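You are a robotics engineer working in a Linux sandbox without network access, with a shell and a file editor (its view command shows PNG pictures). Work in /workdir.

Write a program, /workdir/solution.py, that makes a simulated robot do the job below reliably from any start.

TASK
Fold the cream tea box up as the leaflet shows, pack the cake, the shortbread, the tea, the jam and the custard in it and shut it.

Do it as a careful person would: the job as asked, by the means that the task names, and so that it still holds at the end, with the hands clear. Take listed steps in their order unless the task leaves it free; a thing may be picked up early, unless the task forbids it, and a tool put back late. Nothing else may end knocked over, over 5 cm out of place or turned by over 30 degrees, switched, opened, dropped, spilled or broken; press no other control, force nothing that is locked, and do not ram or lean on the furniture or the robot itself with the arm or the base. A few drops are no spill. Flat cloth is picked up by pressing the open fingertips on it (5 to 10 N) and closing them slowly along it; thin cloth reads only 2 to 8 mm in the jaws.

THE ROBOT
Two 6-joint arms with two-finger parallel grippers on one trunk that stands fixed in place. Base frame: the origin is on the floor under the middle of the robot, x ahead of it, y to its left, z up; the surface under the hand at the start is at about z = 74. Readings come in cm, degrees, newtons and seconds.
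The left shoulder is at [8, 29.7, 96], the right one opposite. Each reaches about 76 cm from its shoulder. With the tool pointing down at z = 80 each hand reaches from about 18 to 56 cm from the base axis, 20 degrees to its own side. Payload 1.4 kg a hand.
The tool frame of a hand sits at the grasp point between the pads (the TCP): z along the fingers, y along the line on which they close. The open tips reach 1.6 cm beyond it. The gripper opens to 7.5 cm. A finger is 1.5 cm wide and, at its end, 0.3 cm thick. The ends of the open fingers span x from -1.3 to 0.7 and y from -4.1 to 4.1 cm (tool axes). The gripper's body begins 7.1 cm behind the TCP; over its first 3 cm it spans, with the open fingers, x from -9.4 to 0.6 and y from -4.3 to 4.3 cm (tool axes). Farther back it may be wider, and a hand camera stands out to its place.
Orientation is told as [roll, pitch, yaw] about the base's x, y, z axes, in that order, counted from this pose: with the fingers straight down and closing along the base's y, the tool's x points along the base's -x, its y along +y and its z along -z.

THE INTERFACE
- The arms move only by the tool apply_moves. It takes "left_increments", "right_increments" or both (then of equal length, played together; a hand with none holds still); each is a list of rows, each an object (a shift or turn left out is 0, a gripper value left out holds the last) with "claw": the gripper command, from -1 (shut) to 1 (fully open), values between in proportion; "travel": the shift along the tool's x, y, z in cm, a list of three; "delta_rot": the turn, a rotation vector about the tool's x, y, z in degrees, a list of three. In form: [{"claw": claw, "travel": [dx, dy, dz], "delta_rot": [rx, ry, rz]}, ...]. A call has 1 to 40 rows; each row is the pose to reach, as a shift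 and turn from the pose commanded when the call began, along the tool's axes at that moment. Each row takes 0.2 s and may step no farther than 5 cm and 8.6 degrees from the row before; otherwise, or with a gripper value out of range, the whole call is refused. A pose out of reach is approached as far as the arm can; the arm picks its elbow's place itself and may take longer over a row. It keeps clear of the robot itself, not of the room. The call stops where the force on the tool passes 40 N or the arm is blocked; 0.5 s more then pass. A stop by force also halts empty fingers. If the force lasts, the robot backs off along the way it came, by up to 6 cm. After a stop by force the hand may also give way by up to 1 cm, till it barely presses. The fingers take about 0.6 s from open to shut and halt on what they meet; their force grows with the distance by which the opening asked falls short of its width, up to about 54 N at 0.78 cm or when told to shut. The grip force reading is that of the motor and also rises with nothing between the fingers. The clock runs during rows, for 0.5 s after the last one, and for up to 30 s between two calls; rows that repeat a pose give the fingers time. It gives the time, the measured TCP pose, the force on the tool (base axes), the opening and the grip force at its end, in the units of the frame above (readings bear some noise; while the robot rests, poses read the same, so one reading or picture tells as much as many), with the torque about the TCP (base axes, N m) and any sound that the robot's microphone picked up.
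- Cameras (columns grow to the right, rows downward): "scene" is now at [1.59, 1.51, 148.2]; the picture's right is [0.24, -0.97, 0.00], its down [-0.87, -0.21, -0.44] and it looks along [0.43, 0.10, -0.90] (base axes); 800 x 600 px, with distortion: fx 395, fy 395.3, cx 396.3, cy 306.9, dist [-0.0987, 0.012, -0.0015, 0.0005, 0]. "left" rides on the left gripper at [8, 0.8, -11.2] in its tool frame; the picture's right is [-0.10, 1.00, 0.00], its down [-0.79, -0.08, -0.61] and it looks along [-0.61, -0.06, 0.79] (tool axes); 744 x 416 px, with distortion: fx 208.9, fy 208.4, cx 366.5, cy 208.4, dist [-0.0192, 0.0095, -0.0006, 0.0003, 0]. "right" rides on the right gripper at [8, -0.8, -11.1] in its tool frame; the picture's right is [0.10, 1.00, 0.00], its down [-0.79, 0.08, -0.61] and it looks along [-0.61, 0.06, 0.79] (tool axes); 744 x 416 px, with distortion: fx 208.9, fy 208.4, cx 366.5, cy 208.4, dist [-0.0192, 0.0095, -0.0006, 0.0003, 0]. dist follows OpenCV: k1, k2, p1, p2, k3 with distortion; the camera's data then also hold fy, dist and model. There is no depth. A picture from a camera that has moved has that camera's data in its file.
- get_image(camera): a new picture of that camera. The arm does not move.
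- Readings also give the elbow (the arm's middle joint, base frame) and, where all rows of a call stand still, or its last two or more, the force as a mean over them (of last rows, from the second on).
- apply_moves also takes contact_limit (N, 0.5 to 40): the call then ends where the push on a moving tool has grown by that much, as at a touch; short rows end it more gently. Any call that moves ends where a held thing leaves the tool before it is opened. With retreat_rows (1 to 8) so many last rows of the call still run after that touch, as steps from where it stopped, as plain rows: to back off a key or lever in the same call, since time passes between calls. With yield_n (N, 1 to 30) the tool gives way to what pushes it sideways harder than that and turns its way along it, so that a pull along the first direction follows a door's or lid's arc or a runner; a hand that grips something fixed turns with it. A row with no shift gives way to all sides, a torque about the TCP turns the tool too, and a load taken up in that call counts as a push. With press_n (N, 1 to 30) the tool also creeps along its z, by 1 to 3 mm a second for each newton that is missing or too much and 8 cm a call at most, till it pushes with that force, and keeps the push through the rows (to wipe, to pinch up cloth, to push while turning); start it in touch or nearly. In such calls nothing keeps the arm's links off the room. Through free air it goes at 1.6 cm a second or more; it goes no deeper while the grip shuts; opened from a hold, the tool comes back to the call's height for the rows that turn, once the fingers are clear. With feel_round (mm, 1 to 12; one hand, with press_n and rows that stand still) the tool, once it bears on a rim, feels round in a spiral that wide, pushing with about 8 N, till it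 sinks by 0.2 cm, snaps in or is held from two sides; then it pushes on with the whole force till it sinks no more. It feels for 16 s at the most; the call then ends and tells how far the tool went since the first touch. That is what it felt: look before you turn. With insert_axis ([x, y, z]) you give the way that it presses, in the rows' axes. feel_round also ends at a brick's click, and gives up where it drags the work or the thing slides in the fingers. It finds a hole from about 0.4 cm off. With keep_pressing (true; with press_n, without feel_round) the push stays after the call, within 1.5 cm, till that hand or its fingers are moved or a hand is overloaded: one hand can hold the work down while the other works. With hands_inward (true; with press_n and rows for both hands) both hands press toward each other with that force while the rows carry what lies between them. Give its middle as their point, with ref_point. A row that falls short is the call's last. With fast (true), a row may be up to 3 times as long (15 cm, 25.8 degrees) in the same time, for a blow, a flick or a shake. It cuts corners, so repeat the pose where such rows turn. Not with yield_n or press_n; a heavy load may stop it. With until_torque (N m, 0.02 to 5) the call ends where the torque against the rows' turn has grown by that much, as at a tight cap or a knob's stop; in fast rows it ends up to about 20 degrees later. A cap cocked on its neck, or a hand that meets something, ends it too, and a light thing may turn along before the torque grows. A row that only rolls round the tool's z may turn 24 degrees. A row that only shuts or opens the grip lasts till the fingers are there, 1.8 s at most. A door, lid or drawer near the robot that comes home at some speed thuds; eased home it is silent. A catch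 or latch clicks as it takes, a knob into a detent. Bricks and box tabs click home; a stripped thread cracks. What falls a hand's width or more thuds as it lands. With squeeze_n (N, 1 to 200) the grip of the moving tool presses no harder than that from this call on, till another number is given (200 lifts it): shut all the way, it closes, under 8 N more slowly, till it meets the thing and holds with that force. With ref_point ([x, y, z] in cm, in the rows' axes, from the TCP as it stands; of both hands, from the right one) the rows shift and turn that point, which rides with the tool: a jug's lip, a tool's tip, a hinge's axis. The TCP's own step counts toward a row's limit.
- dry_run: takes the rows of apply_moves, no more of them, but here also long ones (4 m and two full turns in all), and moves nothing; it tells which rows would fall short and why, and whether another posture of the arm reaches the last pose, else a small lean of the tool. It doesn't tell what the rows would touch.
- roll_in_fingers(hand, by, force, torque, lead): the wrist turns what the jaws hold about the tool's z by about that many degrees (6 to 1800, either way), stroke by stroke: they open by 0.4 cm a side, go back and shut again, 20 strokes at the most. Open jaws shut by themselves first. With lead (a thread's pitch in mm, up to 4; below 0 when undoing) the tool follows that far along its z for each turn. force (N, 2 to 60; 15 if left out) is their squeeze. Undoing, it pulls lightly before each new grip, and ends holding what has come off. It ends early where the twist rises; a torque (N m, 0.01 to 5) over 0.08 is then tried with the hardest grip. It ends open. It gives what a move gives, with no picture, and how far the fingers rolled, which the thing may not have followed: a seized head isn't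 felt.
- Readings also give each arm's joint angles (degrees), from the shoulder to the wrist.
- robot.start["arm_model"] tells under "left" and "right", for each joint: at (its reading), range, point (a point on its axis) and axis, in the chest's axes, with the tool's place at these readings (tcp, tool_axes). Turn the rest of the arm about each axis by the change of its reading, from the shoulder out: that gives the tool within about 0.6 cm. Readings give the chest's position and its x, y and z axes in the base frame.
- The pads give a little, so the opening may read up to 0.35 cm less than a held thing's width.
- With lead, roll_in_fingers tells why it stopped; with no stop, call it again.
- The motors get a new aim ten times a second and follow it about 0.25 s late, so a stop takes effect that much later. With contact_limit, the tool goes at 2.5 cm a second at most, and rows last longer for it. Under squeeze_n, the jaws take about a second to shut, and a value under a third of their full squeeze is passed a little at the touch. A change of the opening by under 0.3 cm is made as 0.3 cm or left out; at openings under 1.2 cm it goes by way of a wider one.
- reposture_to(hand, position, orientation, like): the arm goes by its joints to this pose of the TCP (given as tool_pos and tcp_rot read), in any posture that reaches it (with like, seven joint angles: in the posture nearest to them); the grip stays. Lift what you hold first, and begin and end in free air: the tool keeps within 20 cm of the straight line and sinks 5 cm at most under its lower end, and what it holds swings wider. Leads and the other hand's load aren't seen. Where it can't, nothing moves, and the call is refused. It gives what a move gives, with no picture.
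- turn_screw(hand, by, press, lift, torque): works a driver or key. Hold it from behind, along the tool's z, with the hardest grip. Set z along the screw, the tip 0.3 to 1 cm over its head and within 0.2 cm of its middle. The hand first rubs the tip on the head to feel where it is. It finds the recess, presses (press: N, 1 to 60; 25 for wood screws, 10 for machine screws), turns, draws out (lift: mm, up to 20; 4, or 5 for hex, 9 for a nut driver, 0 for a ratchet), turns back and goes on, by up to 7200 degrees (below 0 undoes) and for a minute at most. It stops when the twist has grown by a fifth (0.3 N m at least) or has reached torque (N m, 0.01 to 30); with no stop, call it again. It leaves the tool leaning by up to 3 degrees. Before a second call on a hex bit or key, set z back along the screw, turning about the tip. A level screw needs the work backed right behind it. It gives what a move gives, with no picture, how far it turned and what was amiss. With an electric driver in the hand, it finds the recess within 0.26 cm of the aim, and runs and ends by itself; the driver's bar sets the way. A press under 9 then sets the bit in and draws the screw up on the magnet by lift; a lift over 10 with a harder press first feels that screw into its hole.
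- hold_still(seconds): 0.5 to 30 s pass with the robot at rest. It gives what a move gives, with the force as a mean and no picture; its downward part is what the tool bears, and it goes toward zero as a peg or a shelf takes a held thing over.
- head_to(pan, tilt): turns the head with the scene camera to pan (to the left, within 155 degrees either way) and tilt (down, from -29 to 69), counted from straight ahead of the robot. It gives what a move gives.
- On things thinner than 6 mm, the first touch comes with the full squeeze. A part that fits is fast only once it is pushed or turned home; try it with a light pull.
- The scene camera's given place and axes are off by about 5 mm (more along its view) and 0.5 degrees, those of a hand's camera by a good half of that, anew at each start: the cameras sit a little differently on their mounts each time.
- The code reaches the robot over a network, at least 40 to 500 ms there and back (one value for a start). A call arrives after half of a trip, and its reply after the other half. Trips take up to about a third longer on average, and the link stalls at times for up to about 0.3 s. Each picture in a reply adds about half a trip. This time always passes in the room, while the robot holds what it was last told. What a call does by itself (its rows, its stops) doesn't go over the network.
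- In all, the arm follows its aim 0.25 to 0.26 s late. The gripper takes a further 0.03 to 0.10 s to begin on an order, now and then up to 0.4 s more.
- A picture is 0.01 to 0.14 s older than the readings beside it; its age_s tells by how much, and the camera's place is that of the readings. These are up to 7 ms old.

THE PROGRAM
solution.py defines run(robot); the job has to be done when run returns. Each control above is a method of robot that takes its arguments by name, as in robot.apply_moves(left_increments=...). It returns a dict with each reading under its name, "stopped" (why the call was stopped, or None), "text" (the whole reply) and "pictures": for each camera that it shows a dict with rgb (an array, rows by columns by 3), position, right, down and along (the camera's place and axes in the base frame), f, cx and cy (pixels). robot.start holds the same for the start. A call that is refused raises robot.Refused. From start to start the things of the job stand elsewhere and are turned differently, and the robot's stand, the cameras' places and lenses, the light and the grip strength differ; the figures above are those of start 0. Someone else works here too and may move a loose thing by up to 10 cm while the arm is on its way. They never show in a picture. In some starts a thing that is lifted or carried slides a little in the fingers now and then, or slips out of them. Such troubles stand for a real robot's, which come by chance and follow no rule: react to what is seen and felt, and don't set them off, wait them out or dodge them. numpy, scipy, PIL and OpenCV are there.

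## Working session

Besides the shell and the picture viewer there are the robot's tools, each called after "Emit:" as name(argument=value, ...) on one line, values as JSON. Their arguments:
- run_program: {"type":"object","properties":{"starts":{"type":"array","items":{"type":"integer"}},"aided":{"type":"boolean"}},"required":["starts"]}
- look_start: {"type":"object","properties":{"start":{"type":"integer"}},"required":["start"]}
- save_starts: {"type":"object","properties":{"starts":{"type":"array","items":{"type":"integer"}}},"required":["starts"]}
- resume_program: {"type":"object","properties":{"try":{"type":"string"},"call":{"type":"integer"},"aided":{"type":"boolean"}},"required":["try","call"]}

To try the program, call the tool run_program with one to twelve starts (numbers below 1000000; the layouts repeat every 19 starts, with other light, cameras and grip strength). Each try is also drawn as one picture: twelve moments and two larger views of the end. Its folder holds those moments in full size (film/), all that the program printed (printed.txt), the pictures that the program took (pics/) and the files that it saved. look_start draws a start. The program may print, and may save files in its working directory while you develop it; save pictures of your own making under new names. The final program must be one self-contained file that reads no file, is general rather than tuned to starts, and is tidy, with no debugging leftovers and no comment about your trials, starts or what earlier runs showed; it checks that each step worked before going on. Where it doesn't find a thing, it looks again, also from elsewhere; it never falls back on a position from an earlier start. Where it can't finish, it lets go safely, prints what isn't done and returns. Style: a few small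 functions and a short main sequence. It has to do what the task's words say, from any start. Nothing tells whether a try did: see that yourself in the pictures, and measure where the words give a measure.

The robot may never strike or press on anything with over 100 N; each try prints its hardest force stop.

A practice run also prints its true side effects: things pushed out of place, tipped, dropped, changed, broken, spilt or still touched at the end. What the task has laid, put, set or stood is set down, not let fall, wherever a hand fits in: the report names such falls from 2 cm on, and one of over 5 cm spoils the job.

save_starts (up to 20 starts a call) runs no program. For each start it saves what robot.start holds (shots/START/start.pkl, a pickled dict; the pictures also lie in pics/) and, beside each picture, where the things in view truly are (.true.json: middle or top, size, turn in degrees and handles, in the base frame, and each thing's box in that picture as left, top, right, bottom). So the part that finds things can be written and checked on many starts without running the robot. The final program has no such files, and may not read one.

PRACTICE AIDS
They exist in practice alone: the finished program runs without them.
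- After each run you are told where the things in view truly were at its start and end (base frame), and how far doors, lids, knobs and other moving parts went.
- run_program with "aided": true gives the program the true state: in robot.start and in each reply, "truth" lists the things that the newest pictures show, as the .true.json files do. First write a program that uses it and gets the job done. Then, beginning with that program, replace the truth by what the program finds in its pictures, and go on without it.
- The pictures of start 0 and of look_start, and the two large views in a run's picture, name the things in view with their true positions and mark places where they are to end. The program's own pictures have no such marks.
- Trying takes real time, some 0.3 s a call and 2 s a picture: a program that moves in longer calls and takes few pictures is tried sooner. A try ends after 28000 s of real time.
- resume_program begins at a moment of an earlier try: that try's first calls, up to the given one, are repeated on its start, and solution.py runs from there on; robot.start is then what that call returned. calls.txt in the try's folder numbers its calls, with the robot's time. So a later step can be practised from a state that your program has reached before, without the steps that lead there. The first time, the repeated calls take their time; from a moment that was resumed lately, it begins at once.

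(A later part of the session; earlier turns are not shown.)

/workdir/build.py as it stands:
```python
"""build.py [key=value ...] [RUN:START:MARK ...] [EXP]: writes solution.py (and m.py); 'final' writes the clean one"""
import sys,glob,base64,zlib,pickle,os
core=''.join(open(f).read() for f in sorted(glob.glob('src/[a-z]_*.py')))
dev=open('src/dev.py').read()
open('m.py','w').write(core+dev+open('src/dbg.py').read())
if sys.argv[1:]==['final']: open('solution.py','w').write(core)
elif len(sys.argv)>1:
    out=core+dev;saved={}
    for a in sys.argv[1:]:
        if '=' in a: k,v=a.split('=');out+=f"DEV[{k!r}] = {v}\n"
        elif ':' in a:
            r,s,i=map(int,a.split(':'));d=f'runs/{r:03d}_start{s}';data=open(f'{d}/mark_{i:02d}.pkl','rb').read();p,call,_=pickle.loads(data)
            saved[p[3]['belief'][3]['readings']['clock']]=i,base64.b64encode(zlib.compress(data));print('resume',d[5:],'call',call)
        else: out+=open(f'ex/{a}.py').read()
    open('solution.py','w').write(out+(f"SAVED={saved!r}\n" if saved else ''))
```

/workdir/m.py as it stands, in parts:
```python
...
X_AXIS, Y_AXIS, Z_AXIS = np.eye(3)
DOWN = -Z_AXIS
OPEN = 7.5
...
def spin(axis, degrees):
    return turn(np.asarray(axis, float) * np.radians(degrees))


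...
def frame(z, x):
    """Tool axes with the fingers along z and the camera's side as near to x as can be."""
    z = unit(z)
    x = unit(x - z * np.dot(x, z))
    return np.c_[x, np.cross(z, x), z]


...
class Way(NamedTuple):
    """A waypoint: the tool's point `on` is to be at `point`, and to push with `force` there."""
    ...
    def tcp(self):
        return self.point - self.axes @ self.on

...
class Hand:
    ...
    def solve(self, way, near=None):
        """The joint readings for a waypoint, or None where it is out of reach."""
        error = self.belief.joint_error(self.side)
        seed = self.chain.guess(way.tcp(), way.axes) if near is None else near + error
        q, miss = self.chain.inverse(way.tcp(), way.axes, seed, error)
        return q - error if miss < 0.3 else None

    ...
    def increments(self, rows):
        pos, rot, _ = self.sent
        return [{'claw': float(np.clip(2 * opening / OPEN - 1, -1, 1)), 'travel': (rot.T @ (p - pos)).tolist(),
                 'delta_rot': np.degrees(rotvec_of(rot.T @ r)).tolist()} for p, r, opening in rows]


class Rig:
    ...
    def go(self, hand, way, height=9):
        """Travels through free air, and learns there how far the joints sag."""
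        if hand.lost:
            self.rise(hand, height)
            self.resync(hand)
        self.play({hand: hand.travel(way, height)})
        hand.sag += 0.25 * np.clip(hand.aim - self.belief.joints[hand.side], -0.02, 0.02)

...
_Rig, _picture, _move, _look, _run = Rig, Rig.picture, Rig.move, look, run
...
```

View /workdir/runs/072_start2/film.png

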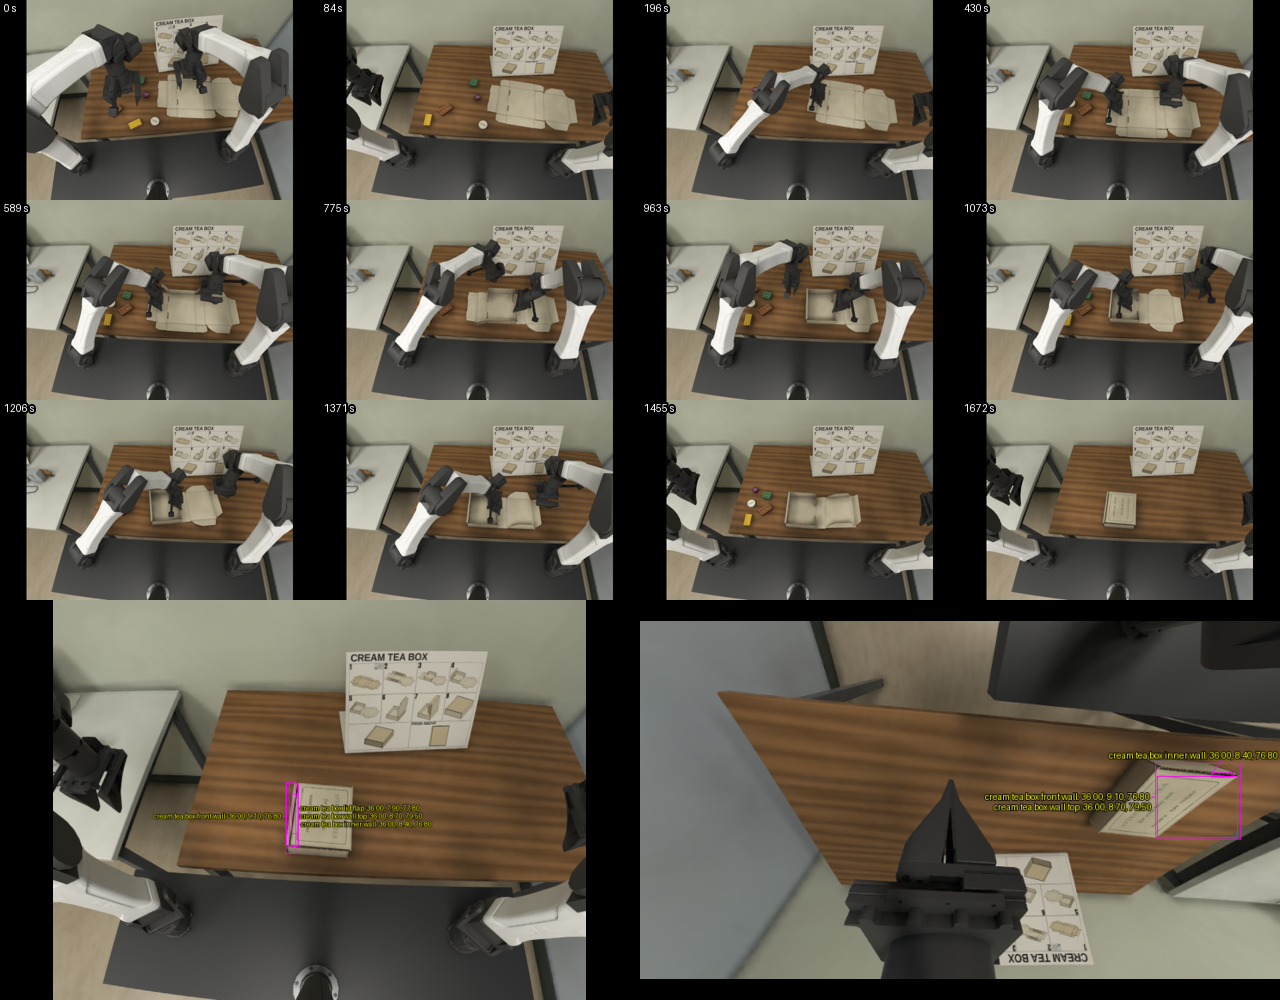

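View /workdir/runs/072_start4/film.png

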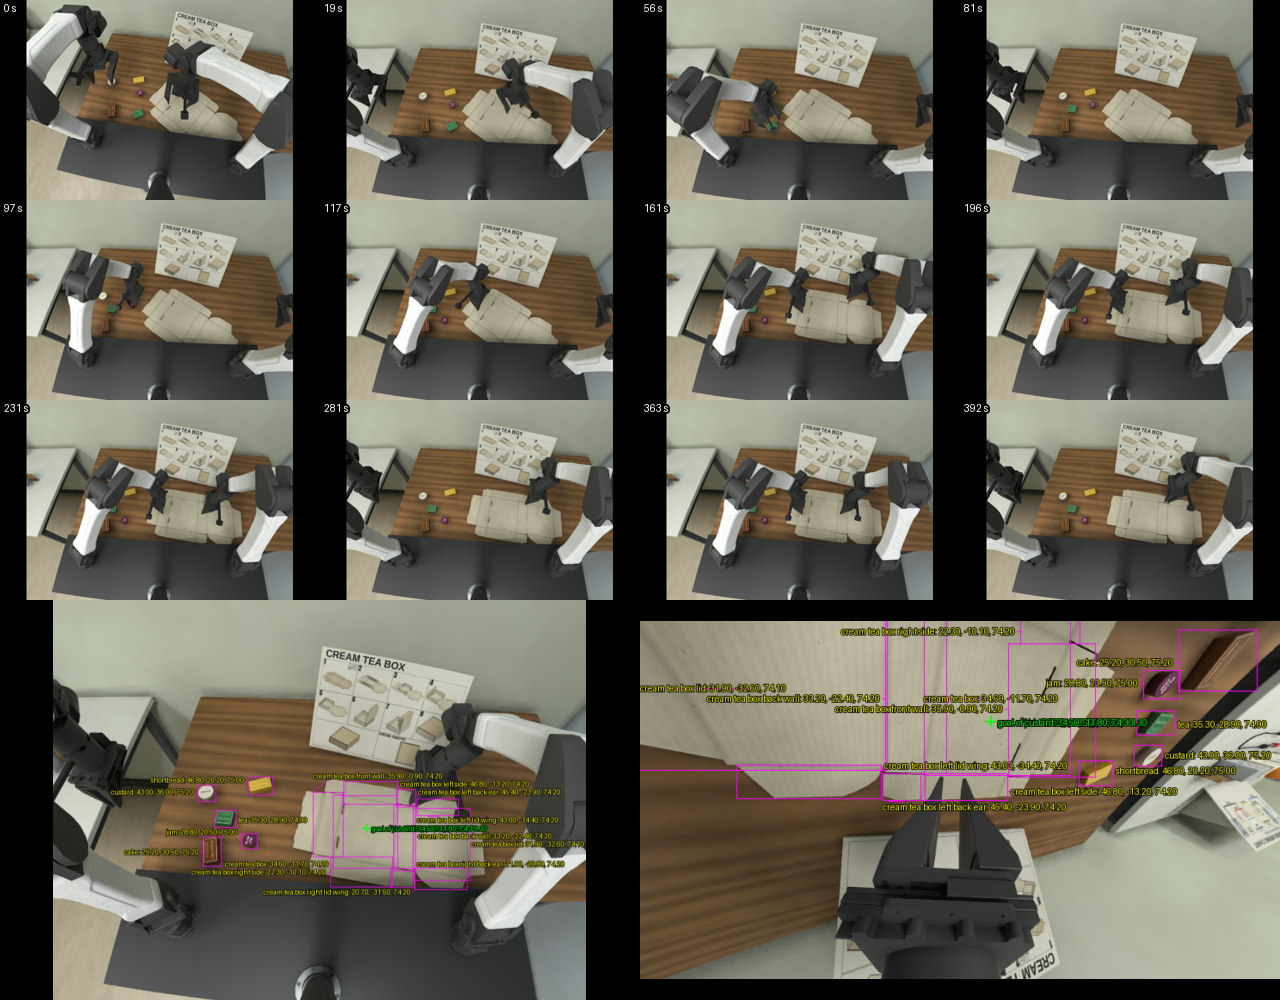

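```bash
cd /workdir; p(){ awk -v a=$2 -v b=$3 '($1>=a && $1<=b) || ($1=="look" && $2>=a && $2<=b)' runs/072_start$1/moves.log | grep -v -e 'hold+' | cut -c1-170; }; p 7 133 170 | grep -v 'pry+11'; echo; p 5 150 176| grep -v 'pry+11'; echo;  p 3 630 690
```

```text
 look 133 0.78 [38.1 -10.8 0.] err [-1.1 -0.5 -1.5]
143 pry+12 l aim [-2.3 15.8 0.2] tips [-2.6 19.3 -0.2] [-2.6 12.9 -0.1] F [-2. 3. 20.] w 6.44 10.4 |
144 pry+14 l aim [-2.7 14.9 2.] tips [-2.8 16.5 2.4] [-2.4 13.6 0.4] F [4. -4. 13.] w 3.58 0.1 | top:4
145 pry+16 l aim [-2.3 16. 0.2] tips [-3.8 21.3 0.1] [-3.8 13.8 -0.] F [3. -0. 18.] w 7.48 0.0 |
146 pry+17 l aim [-2.3 16. 8.] tips [-1.9 20.1 7.7] [-1.9 12.6 7.9] F [0. 0. -2.] w 7.5 0.1 |
 look 149 0.91 [38.1 -10.8 0.] err [-1.1 -0.5 -1.5] top:3/2
154 pry+12 l aim [-2.3 15.8 0.2] tips [-2.4 19.3 -0.1] [-2.4 12.8 0.] F [-2. 3. 20.] w 6.5 12.7 |
155 pry+14 l aim [-2.7 14.9 1.9] tips [-2.8 16.9 2.7] [-2.4 13.5 0.3] F [-1. 3. 17.] w 4.09 0.1 |
156 pry+16 l aim [-2.3 16. 0.2] tips [-2.8 21.2 0.1] [-2.6 13.8 0.] F [3. 2. 17.] w 7.45 0.1 |
157 pry+17 l aim [-2.3 16. 8.] tips [-1.8 19.8 7.8] [-1.9 12.3 8.1] F [-0. -1. -2.] w 7.5 0.1 |
 look 160 0.94 [38.1 -10.8 0.] err [-1.1 -0.5 -1.5] top:4/2
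164 pry+12 l aim [-2.3 15.8 0.2] tips [-2.1 19.3 -0.2] [-2.1 12.9 -0.] F [-2. 3. 19.] w 6.41 6.4 |
165 pry+14 l aim [-2.7 14.9 1.9] tips [-2.5 17.3 2.8] [-2.2 13.6 0.3] F [-0. -0. 15.] w 4.48 0.1 |
166 pry+16 l aim [-2.3 16. 0.2] tips [-3.5 21.3 0.1] [-3.5 13.8 0.] F [2. 1. 18.] w 7.48 0.1 |
167 pry+17 l aim [-2.3 16. 8.] tips [-1.6 20. 7.7] [-1.6 12.5 8.] F [1. 1. -2.] w 7.5 0.1 |
 look 170 0.92 [38.1 -10.7 0.] err [-1.1 -0.6 -1.6] top:4/2

155 feel+2 l aim [-0. 11. 1.5] tips [-0.1 10.8 1.3] F [-6. 6. 1.] w 0.0 42.9 |
156 feel+2 l aim [-0. 11. 1.5] tips [-0.2 11.1 1.4] F [-1. 1. -0.] w 0.0 43.3 |
157 feel+2 l aim [-0. 11. 0.3] tips [-0.2 11.1 -0.] F [-3. 1. 12.] w 0.0 43.3 |
158 feel+4 l aim [-0. 11. 5.] tips [0.2 10.8 4.7] F [0. 1. -1.] w 0.0 42.8 |
 look 160 0.71 [36.5 -10.2 -2.] err [0.1 -0.9 -1.1]
171 pry+12 l aim [-2.3 15.8 0.2] tips [-2.5 19.2 -0.3] [-2.5 12.7 -0.1] F [-2. 2. 20.] w 6.46 9.1 |
172 pry+14 l aim [-2.7 14.9 2.] tips [-3.1 17.1 3.2] [-2.5 13.1 0.3] F [3. -6. 13.] w 4.97 0.1 | top:5
173 pry+16 l aim [-2.3 16. 0.2] tips [-2.8 20.7 -0.] [-2.6 13.3 -0.] F [3. 1. 17.] w 7.43 0.0 |
174 pry+17 l aim [-2.3 16. 8.] tips [-1.7 19.9 7.7] [-1.6 12.5 8.] F [1. 1. -1.] w 7.45 0.0 |

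630 pry+16 r aim [10.7 -24.3 0.2] tips [8.4 -24.3 -0.] [15.8 -24.3 0.1] F [-0. 1. 18.] w 7.46 0.2 | LW:18
631 pry+17 r aim [10.7 -24.3 8.] tips [7.6 -24.3 7.8] [15.1 -24.2 7.7] F [1. -0. -2.] w 7.49 0.0 |
 look 634 0.89 [36.5 -0.4 0.] err [-0.5 -0. -0.1] LW:18?/17
636 crease_over+8 r aim [11. -24.3 2.4] tips [7.6 -24.3 2.3] [15.1 -24.3 2.5] F [-6. -1. 1.] w 7.49 0.1 |
637 crease_over+8 r aim [11. -24.3 2.4] tips [7.5 -24.3 2.5] [15. -24.3 2.5] F [-4. -1. 2.] w 7.49 0.1 |
638 crease_over+8 r aim [11. -24.3 2.4] tips [7.4 -24.2 2.5] [14.8 -24.2 2.5] F [1. -0. 2.] w 7.49 0.0 |
639 crease_over+9 r aim [11. -24.3 0.4] tips [6.9 -24.3 0.3] [14.4 -24.3 0.2] F [-0. -1. 3.] w 7.49 0.1 |
640 crease_over+14 r aim [8. -24.3 3.2] tips [6.9 -24.1 2.9] [11.9 -24.1 3.2] F [10. 0. -2.] w 5.04 2.2 | [36.5 -0.5 -1.] lid:5 LW:48
641 crease_over+15 r aim [7.9 -24.3 3.3] tips [7.3 -24.3 3.2] [10.3 -24.3 3.3] F [8. -0. -2.] w 3.02 1.9 | lid:0 LW:71
642 crease_over+15 r aim [7.4 -24.3 3.2] tips [6.6 -24.3 3.4] [9.7 -24.3 3.5] F [8. -1. 0.] w 3.02 2.6 | LW:79
643 crease_over+15 r aim [6.8 -24.3 3.1] tips [5.5 -24.3 3.2] [8.6 -24.3 3.2] F [8. -1. 0.] w 3.02 2.2 | LW:93
644 crease_over+16 r aim [5.8 -24.3 2.6] tips [5.3 -24.1 2.6] [8.3 -24.1 2.7] F [8. -0. 1.] w 3.05 2.2 | LW:98
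645 crease_over+16 r aim [5.2 -24.3 2.] tips [5.1 -24. 2.3] [8.1 -24. 2.4] F [8. -1. 4.] w 3.02 1.7 | LW:104
646 crease_over+16 r aim [4.8 -24.3 1.2] tips [5.3 -23.8 1.4] [8.4 -23.8 1.7] F [5. -2. 6.] w 3.05 3.0 | LW:100
647 crease_over+17 r aim [4.8 -24.3 1.3] tips [5.4 -23.8 1.3] [8.5 -23.8 1.5] F [4. -3. 5.] w 3.05 2.3 | LW:96
649 crease_over+19 r aim [9.2 -24.3 8.2] tips [7. -23.4 7.8] [10. -23.4 7.7] F [0. 1. -2.] w 3.0 0.0 | LW:54
 look 652 0.88 [36.5 -0.5 -1.] err [-0.5 -0. -0.1] LW:54?/57
654 crease_over+9 r aim [9.1 -24.3 2.1] tips [5.5 -24.5 2.1] [13. -24.5 2.1] F [0. 1. 2.] w 7.49 0.1 |
655 crease_over+14 r aim [8. -24.3 2.6] tips [5. -24.8 2.2] [10.1 -24.8 2.1] F [7. 0. -3.] w 5.02 0.6 | LW:77
656 crease_over+15 r aim [7.9 -24.3 3.3] tips [6.3 -24.5 2.9] [9.3 -24.5 2.9] F [2. -1. -4.] w 3.0 0.9 | lid:3 LW:86
657 crease_over+15 r aim [7.4 -24.3 3.2] tips [6.1 -24.3 3.3] [9.1 -24.3 3.3] F [8. -1. -3.] w 3.02 1.6 | lid:6 LW:90
658 crease_over+15 r aim [6.8 -24.3 3.1] tips [6. -24.3 3.2] [9. -24.3 3.3] F [7. -0. -3.] w 3.02 1.8 | LW:92
659 crease_over+16 r aim [5.8 -24.3 2.6] tips [5.8 -24.4 2.6] [8.8 -24.4 2.8] F [9. -2. -2.] w 3.05 2.3 | lid:3 LW:95
660 crease_over+16 r aim [5.1 -24.3 1.9] tips [5.3 -24.4 2.] [8.3 -24.4 2.2] F [9. -3. -1.] w 3.05 2.6 | lid:0 LW:104
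661 crease_over+16 r aim [4.7 -24.3 0.9] tips [5.4 -24. 1.6] [8.5 -24. 1.8] F [3. -3. 4.] w 3.02 2.3 | [36.5 -0.6 -2.] LW:100
662 crease_over+17 r aim [4.7 -24.3 0.9] tips [5.5 -23.9 1.5] [8.6 -23.9 1.7] F [5. -2. 4.] w 3.05 2.6 | LW:98
664 crease_over+19 r aim [9.2 -24.3 8.2] tips [7.4 -23.2 8.6] [10.4 -23.2 8.6] F [-0. 1. -1.] w 3.0 0.1 | LW:57
 look 667 0.87 [36.5 -0.6 -2.] err [-0.5 -0. 0.5] LW:57?/60
669 crease_over+8 r aim [8.9 -24.3 5.] tips [5.3 -24.3 5.] [12.8 -24.4 5.1] F [-4. -0. 1.] w 7.49 0.0 |
670 crease_over+9 r aim [8.9 -24.3 2.2] tips [4.8 -24.5 2.1] [12.3 -24.6 2.] F [0. 2. 2.] w 7.49 0.0 |
671 crease_over+14 r aim [8.4 -24.3 2.5] tips [4.9 -24.6 2.5] [9.9 -24.7 2.3] F [-4. -1. 1.] w 5.06 0.9 | LW:78
672 crease_over+15 r aim [7.9 -24.3 3.3] tips [6.2 -24.4 2.7] [9.3 -24.4 2.7] F [7. 1. -2.] w 3.02 0.9 | lid:2 LW:87
673 crease_over+15 r aim [7.4 -24.3 3.2] tips [6.2 -24.3 3.] [9.2 -24.3 3.] F [7. 1. -2.] w 3.02 0.8 | lid:5
674 crease_over+15 r aim [6.8 -24.3 3.1] tips [6. -24.3 3.] [9. -24.3 3.1] F [8. 1. -2.] w 3.02 1.2 | LW:92
675 crease_over+16 r aim [5.8 -24.3 2.6] tips [5.7 -24.4 2.6] [8.8 -24.3 2.8] F [9. -0. -2.] w 3.05 2.1 | LW:95
676 crease_over+16 r aim [5. -24.3 1.7] tips [5.4 -24.4 2.1] [8.5 -24.4 2.3] F [8. -2. 0.] w 3.07 3.1 | lid:1 LW:102
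677 crease_over+16 r aim [4.6 -24.3 0.7] tips [5.4 -24.1 1.4] [8.5 -24.1 1.7] F [4. -2. 5.] w 3.05 2.1 |
678 crease_over+17 r aim [4.6 -24.3 0.7] tips [5.6 -24.1 1.4] [8.6 -24.1 1.7] F [5. -3. 4.] w 3.05 2.1 | LW:98
680 crease_over+19 r aim [9.2 -24.3 8.1] tips [7. -23.6 8.7] [10. -23.6 8.6] F [0. 0. -2.] w 3.0 0.0 | LW:58
 look 683 0.87 [36.5 -0.7 -2.] err [-0.6 0. -0.] LW:58?/61
685 crease_over+8 r aim [8.9 -24.3 5.1] tips [5.3 -24.3 5.1] [12.8 -24.4 5.2] F [-4. -1. -0.] w 7.49 0.0 |
686 crease_over+9 r aim [8.9 -24.3 2.3] tips [4.8 -24.4 2.2] [12.3 -24.4 2.2] F [-0. 0. 3.] w 7.49 0.0 |
687 crease_over+14 r aim [8.3 -24.3 2.5] tips [4.8 -24.5 2.6] [9.9 -24.5 2.4] F [-4. -1. 0.] w 5.06 0.0 | LW:78
688 crease_over+15 r aim [7.9 -24.3 3.3] tips [6.3 -24.4 2.7] [9.3 -24.4 2.7] F [7. 1. -3.] w 3.0 0.5 | LW:87
689 crease_over+15 r aim [7.4 -24.3 3.2] tips [6.3 -24.3 3.2] [9.3 -24.2 3.2] F [7. 1. -2.] w 3.0 1.2 | lid:5
690 crease_over+15 r aim [6.8 -24.3 3.1] tips [6. -24.2 3.2] [9. -24.2 3.2] F [8. 0. -3.] w 3.0 1.2 | LW:92
```

```bash
cd /workdir; for s in 2 5 10; do echo == $s; a=$(grep '#32' runs/072_start$s/steps.log | sed 's/.* c\([0-9]*\) t.*/\1/'); b=$(grep '#33' runs/072_start$s/steps.log | sed 's/.* c\([0-9]*\) t.*/\1/'); awk -v a=$a -v b=$b '($1>=a && $1<=b) || ($1=="look" && $2>=a && $2<=b)' runs/072_start$s/moves.log | grep -e 'crease_over+1' -e look | cut -c1-170; done; echo == 3 right wing;  awk -v a=528 -v b=611 '($1>=a && $1<=b) || ($1=="look" && $2>=a && $2<=b)' runs/072_start3/moves.log | grep -e 'crease_over+1' -e look | cut -c1-170;
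```

```text
== 2
 look 647 0.70 [36.3 -1.2 0.] err [0. 0.2 0.8]
 look 665 0.81 [36.3 -1.3 0.] err [0. 0.3 0.7] LW:3?/5
 look 678 0.84 [36.1 -0.7 -1.] err [0. 0.2 1.] LW:18?/16
684 crease_over+14 r aim [8.1 -24.3 3.2] tips [7. -24.1 3.2] [12. -24. 3.4] F [10. 0. -3.] w 5.0 2.4 | lid:6 LW:48
685 crease_over+15 r aim [7.9 -24.3 3.3] tips [7.2 -24.5 3.3] [10.2 -24.5 3.4] F [8. -0. -1.] w 2.99 1.7 | lid:-0 LW:75
686 crease_over+15 r aim [7.4 -24.3 3.2] tips [6.2 -24.4 3.4] [9.2 -24.4 3.5] F [7. -0. 1.] w 2.99 0.7 | LW:88
687 crease_over+15 r aim [6.8 -24.3 3.1] tips [5.8 -24.4 3.3] [8.8 -24.4 3.3] F [9. -1. 0.] w 2.99 1.9 | LW:93
688 crease_over+16 r aim [5.8 -24.3 2.6] tips [4.6 -24.3 2.7] [7.6 -24.3 2.7] F [8. 1. 2.] w 2.99 2.1 | LW:118
689 crease_over+16 r aim [5.2 -24.3 2.] tips [3.5 -24.3 1.9] [6.5 -24.3 1.9] F [7. -1. 2.] w 2.99 1.2 | LW:142
690 crease_over+16 r aim [4.8 -24.3 1.2] tips [3.1 -24.3 1.1] [6.1 -24.3 1.1] F [3. -1. 5.] w 2.97 0.8 | LW:159
691 crease_over+17 r aim [4.8 -24.3 1.2] tips [3.1 -24.3 1.] [6. -24.3 1.] F [3. -2. 4.] w 2.97 1.5 |
693 crease_over+19 r aim [9.2 -24.3 8.2] tips [7.3 -23.8 8.1] [10.2 -23.9 8.] F [-1. 0. -0.] w 2.95 0.0 | LW:98
 look 696 0.80 [36.1 -0.8 -1.] err [0. 0.2 0.6] LW:98/101
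== 5
 look 561 0.70 [36.1 0.5 0.] err [0.3 -0.9 -0.7]
 look 577 0.86 [36.1 0.5 0.] err [0.3 -1. -0.8] LW:16?/15
583 crease_over+14 r aim [8.2 -24.3 3.2] tips [7.3 -24.2 3.3] [12.4 -24.2 3.6] F [9. 0. -2.] w 5.04 2.3 | lid:6 LW:42
584 crease_over+15 r aim [7.9 -24.3 3.3] tips [7.7 -24.5 3.5] [10.8 -24.5 3.6] F [9. -0. -1.] w 3.08 1.8 | lid:-0 LW:65
585 crease_over+15 r aim [7.4 -24.3 3.2] tips [7.1 -24.5 3.6] [10.2 -24.5 3.8] F [7. -0. 1.] w 3.08 2.2 | LW:73
586 crease_over+15 r aim [6.8 -24.3 3.1] tips [6.4 -24.5 3.8] [9.5 -24.5 4.] F [7. -1. 4.] w 3.08 2.3 | LW:82
587 crease_over+16 r aim [5.9 -24.3 2.6] tips [3.8 -24.1 2.4] [6.8 -24.2 2.4] F [5. -1. 3.] w 3.06 1.3 | LW:131
588 crease_over+16 r aim [5.2 -24.3 2.] tips [3.3 -24.2 1.9] [6.3 -24.2 1.9] F [4. -1. 3.] w 3.04 0.8 | LW:146
589 crease_over+16 r aim [4.8 -24.3 1.2] tips [2.8 -24.2 0.8] [5.8 -24.2 0.7] F [2. -0. 5.] w 3.04 0.5 | LW:168
590 crease_over+17 r aim [4.8 -24.3 1.2] tips [2.7 -24.2 0.7] [5.7 -24.2 0.6] F [2. -2. 5.] w 3.04 0.5 |
592 crease_over+19 r aim [9.2 -24.3 8.2] tips [7.3 -24. 7.7] [10.4 -24. 7.7] F [-0. 1. -2.] w 3.02 0.1 | LW:102
 look 595 0.85 [36.2 0.4 0.] err [0.3 -1. -1.5] LW:102?/106
== 10
 look 560 0.72 [37.4 -0.5 -1.] err [-1. 0. 0.8]
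 look 574 0.90 [37.4 -0.5 -1.] err [-1. -0. 0.8] LW:18?/16
579 crease_over+14 r aim [8.1 -24.3 3.2] tips [7. -24.1 3.2] [12. -24.1 3.4] F [10. -0. -3.] w 5.02 2.1 | lid:6 LW:48
580 crease_over+15 r aim [7.9 -24.3 3.2] tips [7.3 -24.5 3.3] [10.3 -24.5 3.4] F [8. -0. -1.] w 3.0 2.7 | lid:0 LW:72
581 crease_over+15 r aim [7.4 -24.3 3.2] tips [6.2 -24.5 3.5] [9.2 -24.5 3.5] F [7. 1. 0.] w 3.0 1.2 | LW:86
582 crease_over+15 r aim [6.8 -24.3 3.1] tips [5.8 -24.4 3.3] [8.8 -24.4 3.4] F [8. -1. 1.] w 3.0 1.9 | LW:92
583 crease_over+16 r aim [5.8 -24.3 2.6] tips [5.2 -24.4 2.8] [8.2 -24.4 3.] F [7. -1. 3.] w 3.0 1.2 | LW:103
584 crease_over+16 r aim [5.2 -24.3 2.] tips [3.9 -24.3 2.] [6.9 -24.3 2.1] F [3. -1. 6.] w 3.0 1.4 | LW:131
585 crease_over+16 r aim [4.8 -24.3 1.2] tips [3.2 -24.3 1.] [6.2 -24.3 1.] F [2. -1. 6.] w 3.0 0.8 | LW:160
586 crease_over+17 r aim [4.8 -24.3 1.2] tips [3.1 -24.3 0.9] [6.1 -24.3 0.9] F [1. -1. 5.] w 3.0 0.9 |
588 crease_over+19 r aim [9.2 -24.3 8.1] tips [7.2 -23.5 7.8] [10.2 -23.5 7.8] F [0. 1. -2.] w 2.96 0.0 | LW:99
 look 591 0.82 [37.4 -0.6 -1.] err [-1. 0. 0.2] LW:99?/101
== 3 right wing
 look 528 0.73 [39.1 -0.9 0.] err [-0.6 0. 0.3]
 look 547 0.90 [39. -0.9 0.] err [-0.5 -0. 0.3] RW:0/1
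 look 561 0.87 [38.8 -0.5 0.] err [-0.5 -0. 0.] RW:6/7
 look 574 0.89 [38.8 -0.5 0.] err [-0.5 -0. 0.] RW:22/24
580 crease_over+14 r aim [-8.1 -24.3 2.8] tips [-10.9 -24.4 3.] [-5.9 -24.4 3.] F [-7. -0. 0.] w 4.99 2.2 | [38.7 -0.6 1.] RW:65
581 crease_over+15 r aim [-7.9 -24.3 3.3] tips [-9.9 -24.5 3.2] [-6.9 -24.5 3.2] F [-5. 1. -2.] w 3.02 2.0 | RW:79
582 crease_over+15 r aim [-7.4 -24.3 3.2] tips [-9.3 -24.5 3.1] [-6.2 -24.5 3.1] F [-8. -0. 2.] w 3.02 1.4 | RW:88
583 crease_over+15 r aim [-6.8 -24.3 3.1] tips [-9. -24.5 3.1] [-5.9 -24.5 3.] F [-9. -1. 2.] w 3.05 1.4 | RW:92
584 crease_over+16 r aim [-5.9 -24.3 2.6] tips [-7.6 -24.5 2.8] [-4.5 -24.5 2.7] F [-8. -1. 3.] w 3.05 1.6 | RW:117
585 crease_over+16 r aim [-5.2 -24.3 2.] tips [-6.7 -24.5 2.1] [-3.7 -24.5 2.1] F [-8. 0. 5.] w 3.02 1.4 | RW:139
586 crease_over+16 r aim [-4.8 -24.3 1.2] tips [-6.2 -24.4 1.2] [-3.2 -24.4 1.2] F [-5. -0. 5.] w 3.02 0.9 | RW:159
587 crease_over+17 r aim [-4.8 -24.3 1.2] tips [-6.1 -24.3 1.1] [-3.1 -24.3 1.1] F [-7. -0. 4.] w 3.02 1.4 | RW:161
589 crease_over+19 r aim [-9.2 -24.3 8.1] tips [-8.7 -23.5 8.3] [-5.7 -23.5 8.5] F [-1. -0. -2.] w 3.0 0.1 | RW:98
 look 592 0.86 [38.7 -0.6 1.] err [-0.5 0. -0.] RW:98/95
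 look 611 0.74 [36.5 -0.4 0.] err [-0.5 0. -0.2]
```

```bash
cd /workdir; p(){ awk -v a=$2 -v b=$3 '($1>=a && $1<=b) || (($1=="look"||$1=="!!") && $2>=a && $2<=b)' runs/072_start$1/moves.log | grep -v -e 'hold+' | cut -c1-180; }; p 2 436 452; echo; p 3 406 420; echo; p 10 420 436 | grep -e lock_ -e release -e '!!'; echo; p 5 178 190; echo; p 10 215 226
```

```text
436 lock_tabs+5 l aim [-0. 7.8 1.8] tips [0.1 8.4 2.] [0.1 6.2 2.] F [5. -5. 4.] w 2.14 5.8 | inner:64
437 lock_tabs+5 l aim [-0. 7.8 1.8] tips [0.2 8.3 2.1] [0.2 6.2 2.1] F [3. -2. 2.] w 2.09 15.0 |
438 lock_tabs+5 l aim [-0. 7.8 1.9] tips [0.1 8.3 2.1] [0.1 6.4 2.1] F [2. -2. 2.] w 1.96 26.9 | top:90 inner:72
439 lock_tabs+5 l aim [-0. 7.8 2.1] tips [0. 8.3 2.1] [0. 6.5 2.2] F [-3. 4. 0.] w 1.8 30.3 | front:89 top:84 inner:80
440 lock_tabs+5 l aim [-0. 7.8 2.3] tips [0.1 8.1 2.5] [0.1 7.2 2.5] F [1. -1. -2.] w 0.94 37.2 | TILT 1 z 74.3 front:90 top:69 inner:109
441 lock_tabs+10 l aim [-0. 7.8 0.4] tips [-0.1 8.2 1.7] [-0.1 7.3 1.7] F [3. -2. 21.] w 0.86 39.8 | top:76 inner:104
442 lock_tabs+10 l aim [-0. 7.8 0.4] tips [-0.1 8.3 1.6] [-0.1 7.5 1.6] F [0. 0. 25.] w 0.86 39.5 |
443 lock_tabs+10 l aim [-0. 7.8 0.4] tips [-0.4 8.4 1.3] [-0.4 7.5 1.3] F [1. -1. 30.] w 0.86 39.0 | top:76 inner:104
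444 release_front+3 r aim [-2.3 -7.4 0.3] tips [-2.5 -7. 0.] F [0. -3. 19.] w 0.0 40.3 | top:77 inner:103
 !! 445 release_front+6 stopped in row 2 (left hand): the force on the tool passed its limit at 40 N
445 release_front+6 l aim [0.1 7.8 0.2] tips [0.1 8.5 0.2] [0.1 7.1 0.2] F [2. -0. 3.] w 1.37 0.0 | top:78 inner:101
446 let_go+7 l aim [0.1 7.8 12.] tips [0.1 8.8 10.] [0.1 6. 10.] F [-1. 0. -2.] w 2.86 0.1 |
447 let_go+7 r aim [-2.5 -6.8 12.] tips [-2.1 -6. 12.5] [-2.1 -7.3 11.7] F [-1. -1. -2.] w 1.49 0.0 | top:79 inner:100
448 inspect+2 l aim [0.1 7.8 12.] tips [-0.1 9. 10.2] [-0.1 6.2 10.2] F [0. 1. -2.] w 2.86 0.0 |
 look 452 0.88 [38.6 -10.6 0.] err [0.2 0.3 0.9] front:90/90 top:79/84 inner:100/56

406 roll_front+25 l aim [-0. 7.2 2.2] tips [0.1 8.4 1.9] [0.1 5.6 1.9] F [-2. 3. 7.] w 2.78 2.4 | inner:54 LFE:92
407 lock_tabs+5 l aim [-0. 7.8 1.8] tips [0.2 8.5 1.8] [0.2 6.1 1.8] F [3. -4. 3.] w 2.33 9.0 | inner:62
408 lock_tabs+5 l aim [-0. 7.8 1.8] tips [0.2 8.4 1.9] [0.2 6.2 1.9] F [2. -3. 2.] w 2.26 14.5 |
409 lock_tabs+5 l aim [-0. 7.8 1.9] tips [0.2 8.4 1.9] [0.2 6.4 1.9] F [1. -1. 1.] w 1.99 27.4 | top:88 inner:75
410 lock_tabs+5 l aim [-0. 7.8 2.1] tips [0.2 8.4 1.9] [0.2 6.6 1.9] F [3. -2. 1.] w 1.8 29.6 | front:90 top:81 inner:84
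411 lock_tabs+5 l aim [-0. 7.8 2.3] tips [0.1 8.2 2.] [0.1 7.4 2.] F [0. -0. -1.] w 0.84 51.1 | top:70 inner:110 LFE:90
 !! 412 lock_tabs+10 heard: click, click
412 lock_tabs+10 l aim [-0. 7.8 0.4] tips [0. 8.4 0.9] [-0. 7.4 0.9] F [2. 1. 18.] w 0.94 15.5 | top:81 inner:100
413 release_front+3 r aim [-2.3 -7.3 0.3] tips [-2.7 -7.1 0.] F [2. -1. 18.] w 0.0 35.4 |
 !! 414 release_front+6 stopped in row 2 (left hand): the force on the tool passed its limit at 40 N
414 release_front+6 l aim [0.1 8. 0.3] tips [0.1 8.9 0.3] [0.1 7. 0.3] F [-0. 1. 1.] w 1.87 0.0 | inner:99
415 let_go+7 l aim [0.1 8. 12.] tips [0.2 9.5 10.3] [0.2 6.2 10.3] F [-0. 2. -3.] w 3.36 0.1 |
416 let_go+7 r aim [-2.6 -6.9 12.] tips [-2.4 -6.1 12.3] [-2.5 -7.4 11.4] F [-1. 0. -2.] w 1.49 0.1 |
417 inspect+2 l aim [0.1 8. 12.] tips [0.2 9.5 10.5] [0.1 6.1 10.5] F [1. -0. -1.] w 3.36 0.0 |

420 lock_tabs+5 l aim [-0. 7.8 2.] tips [0. 8.4 1.6] [0. 6.4 1.7] F [0. 1. 2.] w 2.01 27.9 | top:90 inner:73
421 lock_tabs+5 l aim [-0. 7.8 2.2] tips [-0. 8.4 1.7] [-0. 6.5 1.8] F [-1. 1. 1.] w 1.9 26.7 | top:86 inner:78
422 lock_tabs+5 l aim [-0. 7.8 2.4] tips [-0. 8.1 2.4] [-0. 7. 2.4] F [0. 0. 0.] w 1.1 42.6 | TILT 2 z 74.5 front:90 top:70 inner:105 back:2
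423 lock_tabs+5 l aim [-0. 7.8 2.6] tips [0. 8.1 2.4] [0. 7.2 2.4] F [0. -1. -2.] w 0.95 34.1 | TILT 2 z 74.5 top:70 inner:109
 !! 424 lock_tabs+10 heard: click, click
424 lock_tabs+10 l aim [-0. 7.8 0.5] tips [-0.1 8.3 1.1] [-0.1 7.4 1.1] F [-4. 4. 19.] w 0.91 15.3 | top:80 inner:100 back:0
425 release_front+3 r aim [-2.2 -7.3 0.3] tips [-2.3 -7.2 -0.1] F [0. -4. 19.] w 0.0 39.0 |
426 release_front+6 l aim [-0. 5.6 8.2] tips [0.4 8.2 7.3] [0.5 1.3 7.3] F [-0. 1. -2.] w 6.95 0.1 | inner:99

 !! 184 pry+11 stopped in row 5 (right hand): the force on the tool passed its limit at 40 N
184 pry+11 r aim [12. -4.5 0.1] tips [8.2 -4.5 0.2] [15.7 -4.5 -0.] F [1. 0. 1.] w 7.49 0.1 |
185 let_go+7 l aim [-2.5 10.9 12.] tips [-2.1 11.2 11.7] [-2.1 9.8 12.3] F [-0. 0. -2.] w 1.55 0.1 |
186 let_go+7 r aim [12. -4.5 12.] tips [8.6 -4.4 11.7] [16.1 -4.4 11.6] F [1. 1. -2.] w 7.49 0.0 |
187 inspect+2 r aim [12. -4.5 12.] tips [8.3 -4.5 11.8] [15.8 -4.5 11.6] F [1. 0. -2.] w 7.49 0.1 |

 !! 222 pry+11 stopped in row 5 (right hand): the force on the tool passed its limit at 40 N
222 pry+11 r aim [12.1 -4.5 0.2] tips [8.4 -4.5 0.3] [15.8 -4.5 0.2] F [-0. 2. 1.] w 7.45 0.0 |
223 let_go+7 l aim [-3. 11.1 12.] tips [-2.9 11.6 11.1] [-2.9 10.3 11.6] F [0. 0. -2.] w 1.48 0.2 |
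224 let_go+7 r aim [12.1 -4.5 12.] tips [8.8 -4.4 11.7] [16.2 -4.3 11.5] F [0. 0. -2.] w 7.45 0.0 |
225 inspect+2 r aim [12.1 -4.5 12.] tips [8.5 -4.5 11.8] [16. -4.4 11.6] F [1. 0. -3.] w 7.45 0.1 |
```

```bash
cd /workdir; for s in 2 3 5 10; do echo == $s; awk '/^#/{print} /pry\+12/{print "   ", prev; print "   ", $0} {prev=$0}' runs/072_start$s/moves.log | grep -A2 -e '#1[468]' -e '#28' -e '#3[02]' | grep -v -e '^--' | cut -c1-130 | awk '/^#/{printf "\n%s %s %s %s: ", $1,$3,$4,$5; next} {match($0,/F \[[^]]*\]/); printf "%s ", substr($0,RSTART,RLENGTH)}'; echo; done;  awk '$1>=178 && $1<=198' runs/072_start5/moves.log | cut -c1-150
```

```text
== 2

#14 the front edge: F [2. -3. 21.] F [-1. 3. 20.] 
#16 the left side: F [-0. 1. 22.] F [3. 1. 16.] 
#18 the right side: F [-2. 1. 20.] F [-5. 0. 18.] 
#28 the flap c518: F [2. -0. 20.] F [2. -2. 21.] 
#30 the right wing: F [-3. 2. 23.] F [-5. 2. 20.] 
#32 the left wing: F [0. 1. 21.] F [5. 1. 16.] 
== 3

#14 the front edge: F [2. 0. 20.] F [-2. 3. 20.] 
#16 the left side: F [1. 0. 21.] F [4. 1. 17.] 
#18 the right side: F [-2. 1. 22.] F [-4. 1. 21.] 
#28 the flap c485: F [1. 1. 19.] F [-0. -3. 20.] 
#30 the right wing: F [-0. 1. 20.] F [-4. 2. 20.] 
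#32 the left wing: F [4. 1. 21.] F [4. 1. 16.] 
== 5

#14 the front edge: F [-1. 2. 22.] F [-2. 2. 20.] 
#16 the left side: F [3. 2. 20.] F [5. 2. 17.] 
#18 the right side: F [-2. 2. 19.] F [-4. 0. 18.] 
#28 the flap c486: F [1. 1. 19.] F [1. -3. 20.] 
#30 the right wing: F [-2. 3. 21.] F [-5. 2. 21.] 
#32 the left wing: F [4. 3. 21.] F [4. 1. 16.] 
== 10

#14 the front edge: F [-1. 1. 20.] F [-2. 2. 18.] 
#16 the left side: F [2. 0. 21.] F [5. 2. 17.] 
#18 the right side: F [-3. 2. 22.] F [-5. 2. 20.] 
#28 the flap c477: F [3. -0. 19.] F [2. -3. 21.] 
#30 the right wing: F [-1. 1. 22.] F [-6. 2. 18.] 
#32 the left wing: F [0. 1. 20.] F [4. 2. 16.] 
180 hold+7 l aim [-2.5 11. 1.5] tips [-2.1 10.7 1.4] F [2. -2. 0.] w 0.0 42.9 |
181 hold+7 l aim [-2.5 11. 1.5] tips [-2.3 10.9 1.4] F [-0. -0. -1.] w 0.0 43.6 |
182 hold+7 l aim [-2.5 11. 0.3] tips [-2.6 11.1 -0.1] F [-1. 1. 21.] w 0.0 43.0 |
184 pry+11 r aim [12. -4.5 0.1] tips [8.2 -4.5 0.2] [15.7 -4.5 -0.] F [1. 0. 1.] w 7.49 0.1 |
185 let_go+7 l aim [-2.5 10.9 12.] tips [-2.1 11.2 11.7] [-2.1 9.8 12.3] F [-0. 0. -2.] w 1.55 0.1 |
186 let_go+7 r aim [12. -4.5 12.] tips [8.6 -4.4 11.7] [16.1 -4.4 11.6] F [1. 1. -2.] w 7.49 0.0 |
187 inspect+2 r aim [12. -4.5 12.] tips [8.3 -4.5 11.8] [15.8 -4.5 11.6] F [1. 0. -2.] w 7.49 0.1 |
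192 hold+7 l aim [-2.5 11. 12.] tips [-2.3 11.5 11.9] [-2.3 10. 12.4] F [1. 0. -2.] w 1.55 0.0 |
195 hold+7 l aim [-2.5 11. 0.3] tips [-2.5 11.2 -0.1] F [-0. 2. 22.] w 0.0 39.2 |
197 pry+11 r aim [11.9 -4.5 0.2] tips [8. -4.3 -0.1] [15.5 -4.3 -0.4] F [3. 2. 20.] w 7.45 0.0 |
198 pry+12 r aim [11.6 -4.5 0.2] tips [8.4 -4.3 -0.] [14.9 -4.3 -0.2] F [5. 2. 17.] w 6.52 14.6 |
```

```bash
cd /workdir; sed -n '1,3p' runs/072_start5/calls.txt | cut -c1-300; grep -E '^ *(17[6-9]|18[0-5]|19[5-7])\b' runs/072_start5/calls.txt | cut -c1-300; awk '$1>=174 && $1<=180' runs/072_start5/moves.log | cut -c1-150; ls runs/072_start5/pics | sed -n '1,5p'
```

```text
1 1.0 s apply_moves
2 1.8 s reposture_to
3 4.2 s apply_moves
176 305.2 s get_image
177 305.3 s get_image
178 308.7 s apply_moves
179 310.8 s apply_moves
180 311.5 s apply_moves
181 312.4 s apply_moves
182 314.5 s apply_moves
183 318.4 s apply_moves
184 319.8 s apply_moves
185 322.6 s apply_moves
195 339.6 s apply_moves
196 341.8 s apply_moves
197 344.0 s apply_moves
174 pry+17 l aim [-2.3 16. 8.] tips [-1.7 19.9 7.7] [-1.6 12.5 8.] F [1. 1. -1.] w 7.45 0.0 |
180 hold+7 l aim [-2.5 11. 1.5] tips [-2.1 10.7 1.4] F [2. -2. 0.] w 0.0 42.9 |
000_left.json
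000_left.png
000_right.json
000_right.png
000_scene.json
```

```bash
cd /workdir; ls ex | tail -5; cat > ex/body.py <<'EOF'
def run(robot):
    rig = _Rig(robot); hand = rig.left; rng = np.random.default_rng(1); out = []
    rig.go(hand, Way(np.array([28, 22, 90.]), frame(DOWN, -X_AXIS), OPEN), 16)
    while len(out) < 260:
        p = np.array([rng.uniform(17, 25), rng.uniform(2, 42), rng.choice([74.5, 78.3, 82])])
        along = spin(Z_AXIS, rng.uniform(-180, 180)) @ X_AXIS
        way = Way(p, frame(DOWN + np.tan(rng.uniform(-.45, .2)) * X_AXIS, -along), OPEN)
        q = hand.solve(way)
        if q is None: continue
        r = robot.dry_run(left_increments=hand.increments([(way.tcp(), way.axes, OPEN)]))
        out.append((way.tcp(), way.axes, q, r['text']))
    pickle.dump(out, open('body.pkl', 'wb'))
EOF
python3 build.py body
```

```text
e5.py
e6.py
e7.py
e8.py
e9.py
```

Emit:
run_program(starts=[0])

```text
start 0: the program ran to its end; ended at 29 s after 263 calls; force stops 0; side effects: none; picture: runs/073_start0/film.png
truly, at the start (base frame, cm): cream tea box middle [34.6, -9.9, 74.1], turned -153.0 degrees; cake middle [31.2, 29.9, 75.2], turned 89.0 degrees; cream tea box inside top [34.7, -10.1, 74.3], turned -153.0 degrees; shortbread middle [32.8, 17.8, 75.0], turned 20.0 degrees; tea middle [40.6, 28.5, 74.9], turned -159.0 degrees; jam middle [34.2, 39.2, 75.0], turned -42.0 degrees; custard middle [20.8, 15.1, 75.2], turned -172.0 degrees; cream tea box wall top middle [28.3, 2.4, 74.1], turned to -0.0 degrees (shut 90.0, open 0.0); cream tea box inner wall middle [27.0, 5.0, 74.1], turned to -0.0 degrees (shut 90.0, open 0.0); cream tea box front wall middle [29.7, -0.3, 74.1], turned to -0.0 degrees (shut 90.0, open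 0.0); cream tea box right front ear middle [18.8, -6.0, 74.1], turned to -0.0 degrees (shut 90.0, open 0.0); cream tea box left front ear middle [40.7, 5.2, 74.1], turned to -0.0 degrees (shut 90.0, open 0.0); cream tea box right side middle [23.7, -15.5, 74.1], turned to 0.0 degrees (shut 90.0, open 0.0); cream tea box left side middle [45.6, -4.3, 74.1], turned to 0.0 degrees (shut 90.0, open 0.0); cream tea box back wall middle [39.6, -19.6, 74.1], turned to -0.0 degrees (shut 90.0, open 0.0); cream tea box right back ear middle [28.6, -25.1, 74.1], turned to 0.0 degrees (shut 90.0, open 0.0)
truly, at the end (base frame, cm): cream tea box middle [34.6, -9.9, 74.1], turned -153.0 degrees; cake middle [31.2, 29.9, 75.2], turned 89.0 degrees; cream tea box inside top [34.7, -10.1, 74.3], turned -153.0 degrees; shortbread middle [32.8, 17.8, 75.0], turned 20.0 degrees; tea middle [40.6, 28.5, 74.9], turned -159.0 degrees; jam middle [34.2, 39.2, 75.0], turned -42.0 degrees; custard middle [20.8, 15.1, 75.2], turned -172.0 degrees; cream tea box wall top middle [28.3, 2.4, 74.1], turned to -0.0 degrees (shut 90.0, open 0.0); cream tea box inner wall middle [27.0, 5.0, 74.1], turned to -0.0 degrees (shut 90.0, open 0.0); cream tea box front wall middle [29.7, -0.3, 74.1], turned to -0.0 degrees (shut 90.0, open 0.0); cream tea box right front ear middle [18.8, -6.0, 74.1], turned to -0.0 degrees (shut 90.0, open 0.0); cream tea box left front ear middle [40.7, 5.2, 74.1], turned to -0.0 degrees (shut 90.0, open 0.0); cream tea box right side middle [23.7, -15.5, 74.1], turned to 0.0 degrees (shut 90.0, open 0.0); cream tea box left side middle [45.6, -4.3, 74.1], turned to 0.0 degrees (shut 90.0, open 0.0); cream tea box back wall middle [39.6, -19.6, 74.1], turned to -0.0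 degrees (shut 90.0, open 0.0); cream tea box right back ear middle [28.6, -25.1, 74.1], turned to 0.0 degrees (shut 90.0, open 0.0)
truly, parts that move: cream tea box wall top turns from 90 (shut) to 0 (open) degrees: -0 at the start, -0 to -0 on the way, -0 at the end; cream tea box inner wall turns from 90 (shut) to 0 (open) degrees: -0 at the start, -0 to -0 on the way, -0 at the end; cream tea box front wall turns from 90 (shut) to 0 (open) degrees: -0 at the start, -0 to -0 on the way, -0 at the end; cream tea box right front ear turns from 90 (shut) to 0 (open) degrees: -0 at the start, -0 to -0 on the way, -0 at the end; cream tea box left front ear turns from 90 (shut) to 0 (open) degrees: -0 at the start, -0 to -0 on the way, -0 at the end; cream tea box right side turns from 90 (shut) to 0 (open) degrees: 0 at the start, 0 to 0 on the way, 0 at the end; cream tea box left side turns from 90 (shut) to 0 (open) degrees: 0 at the start, 0 to 0 on the way, 0 at the end; cream tea box back wall turns from 90 (shut) to 0 (open) degrees: -0 at the start, -0 to -0 on the way, -0 at the end
```

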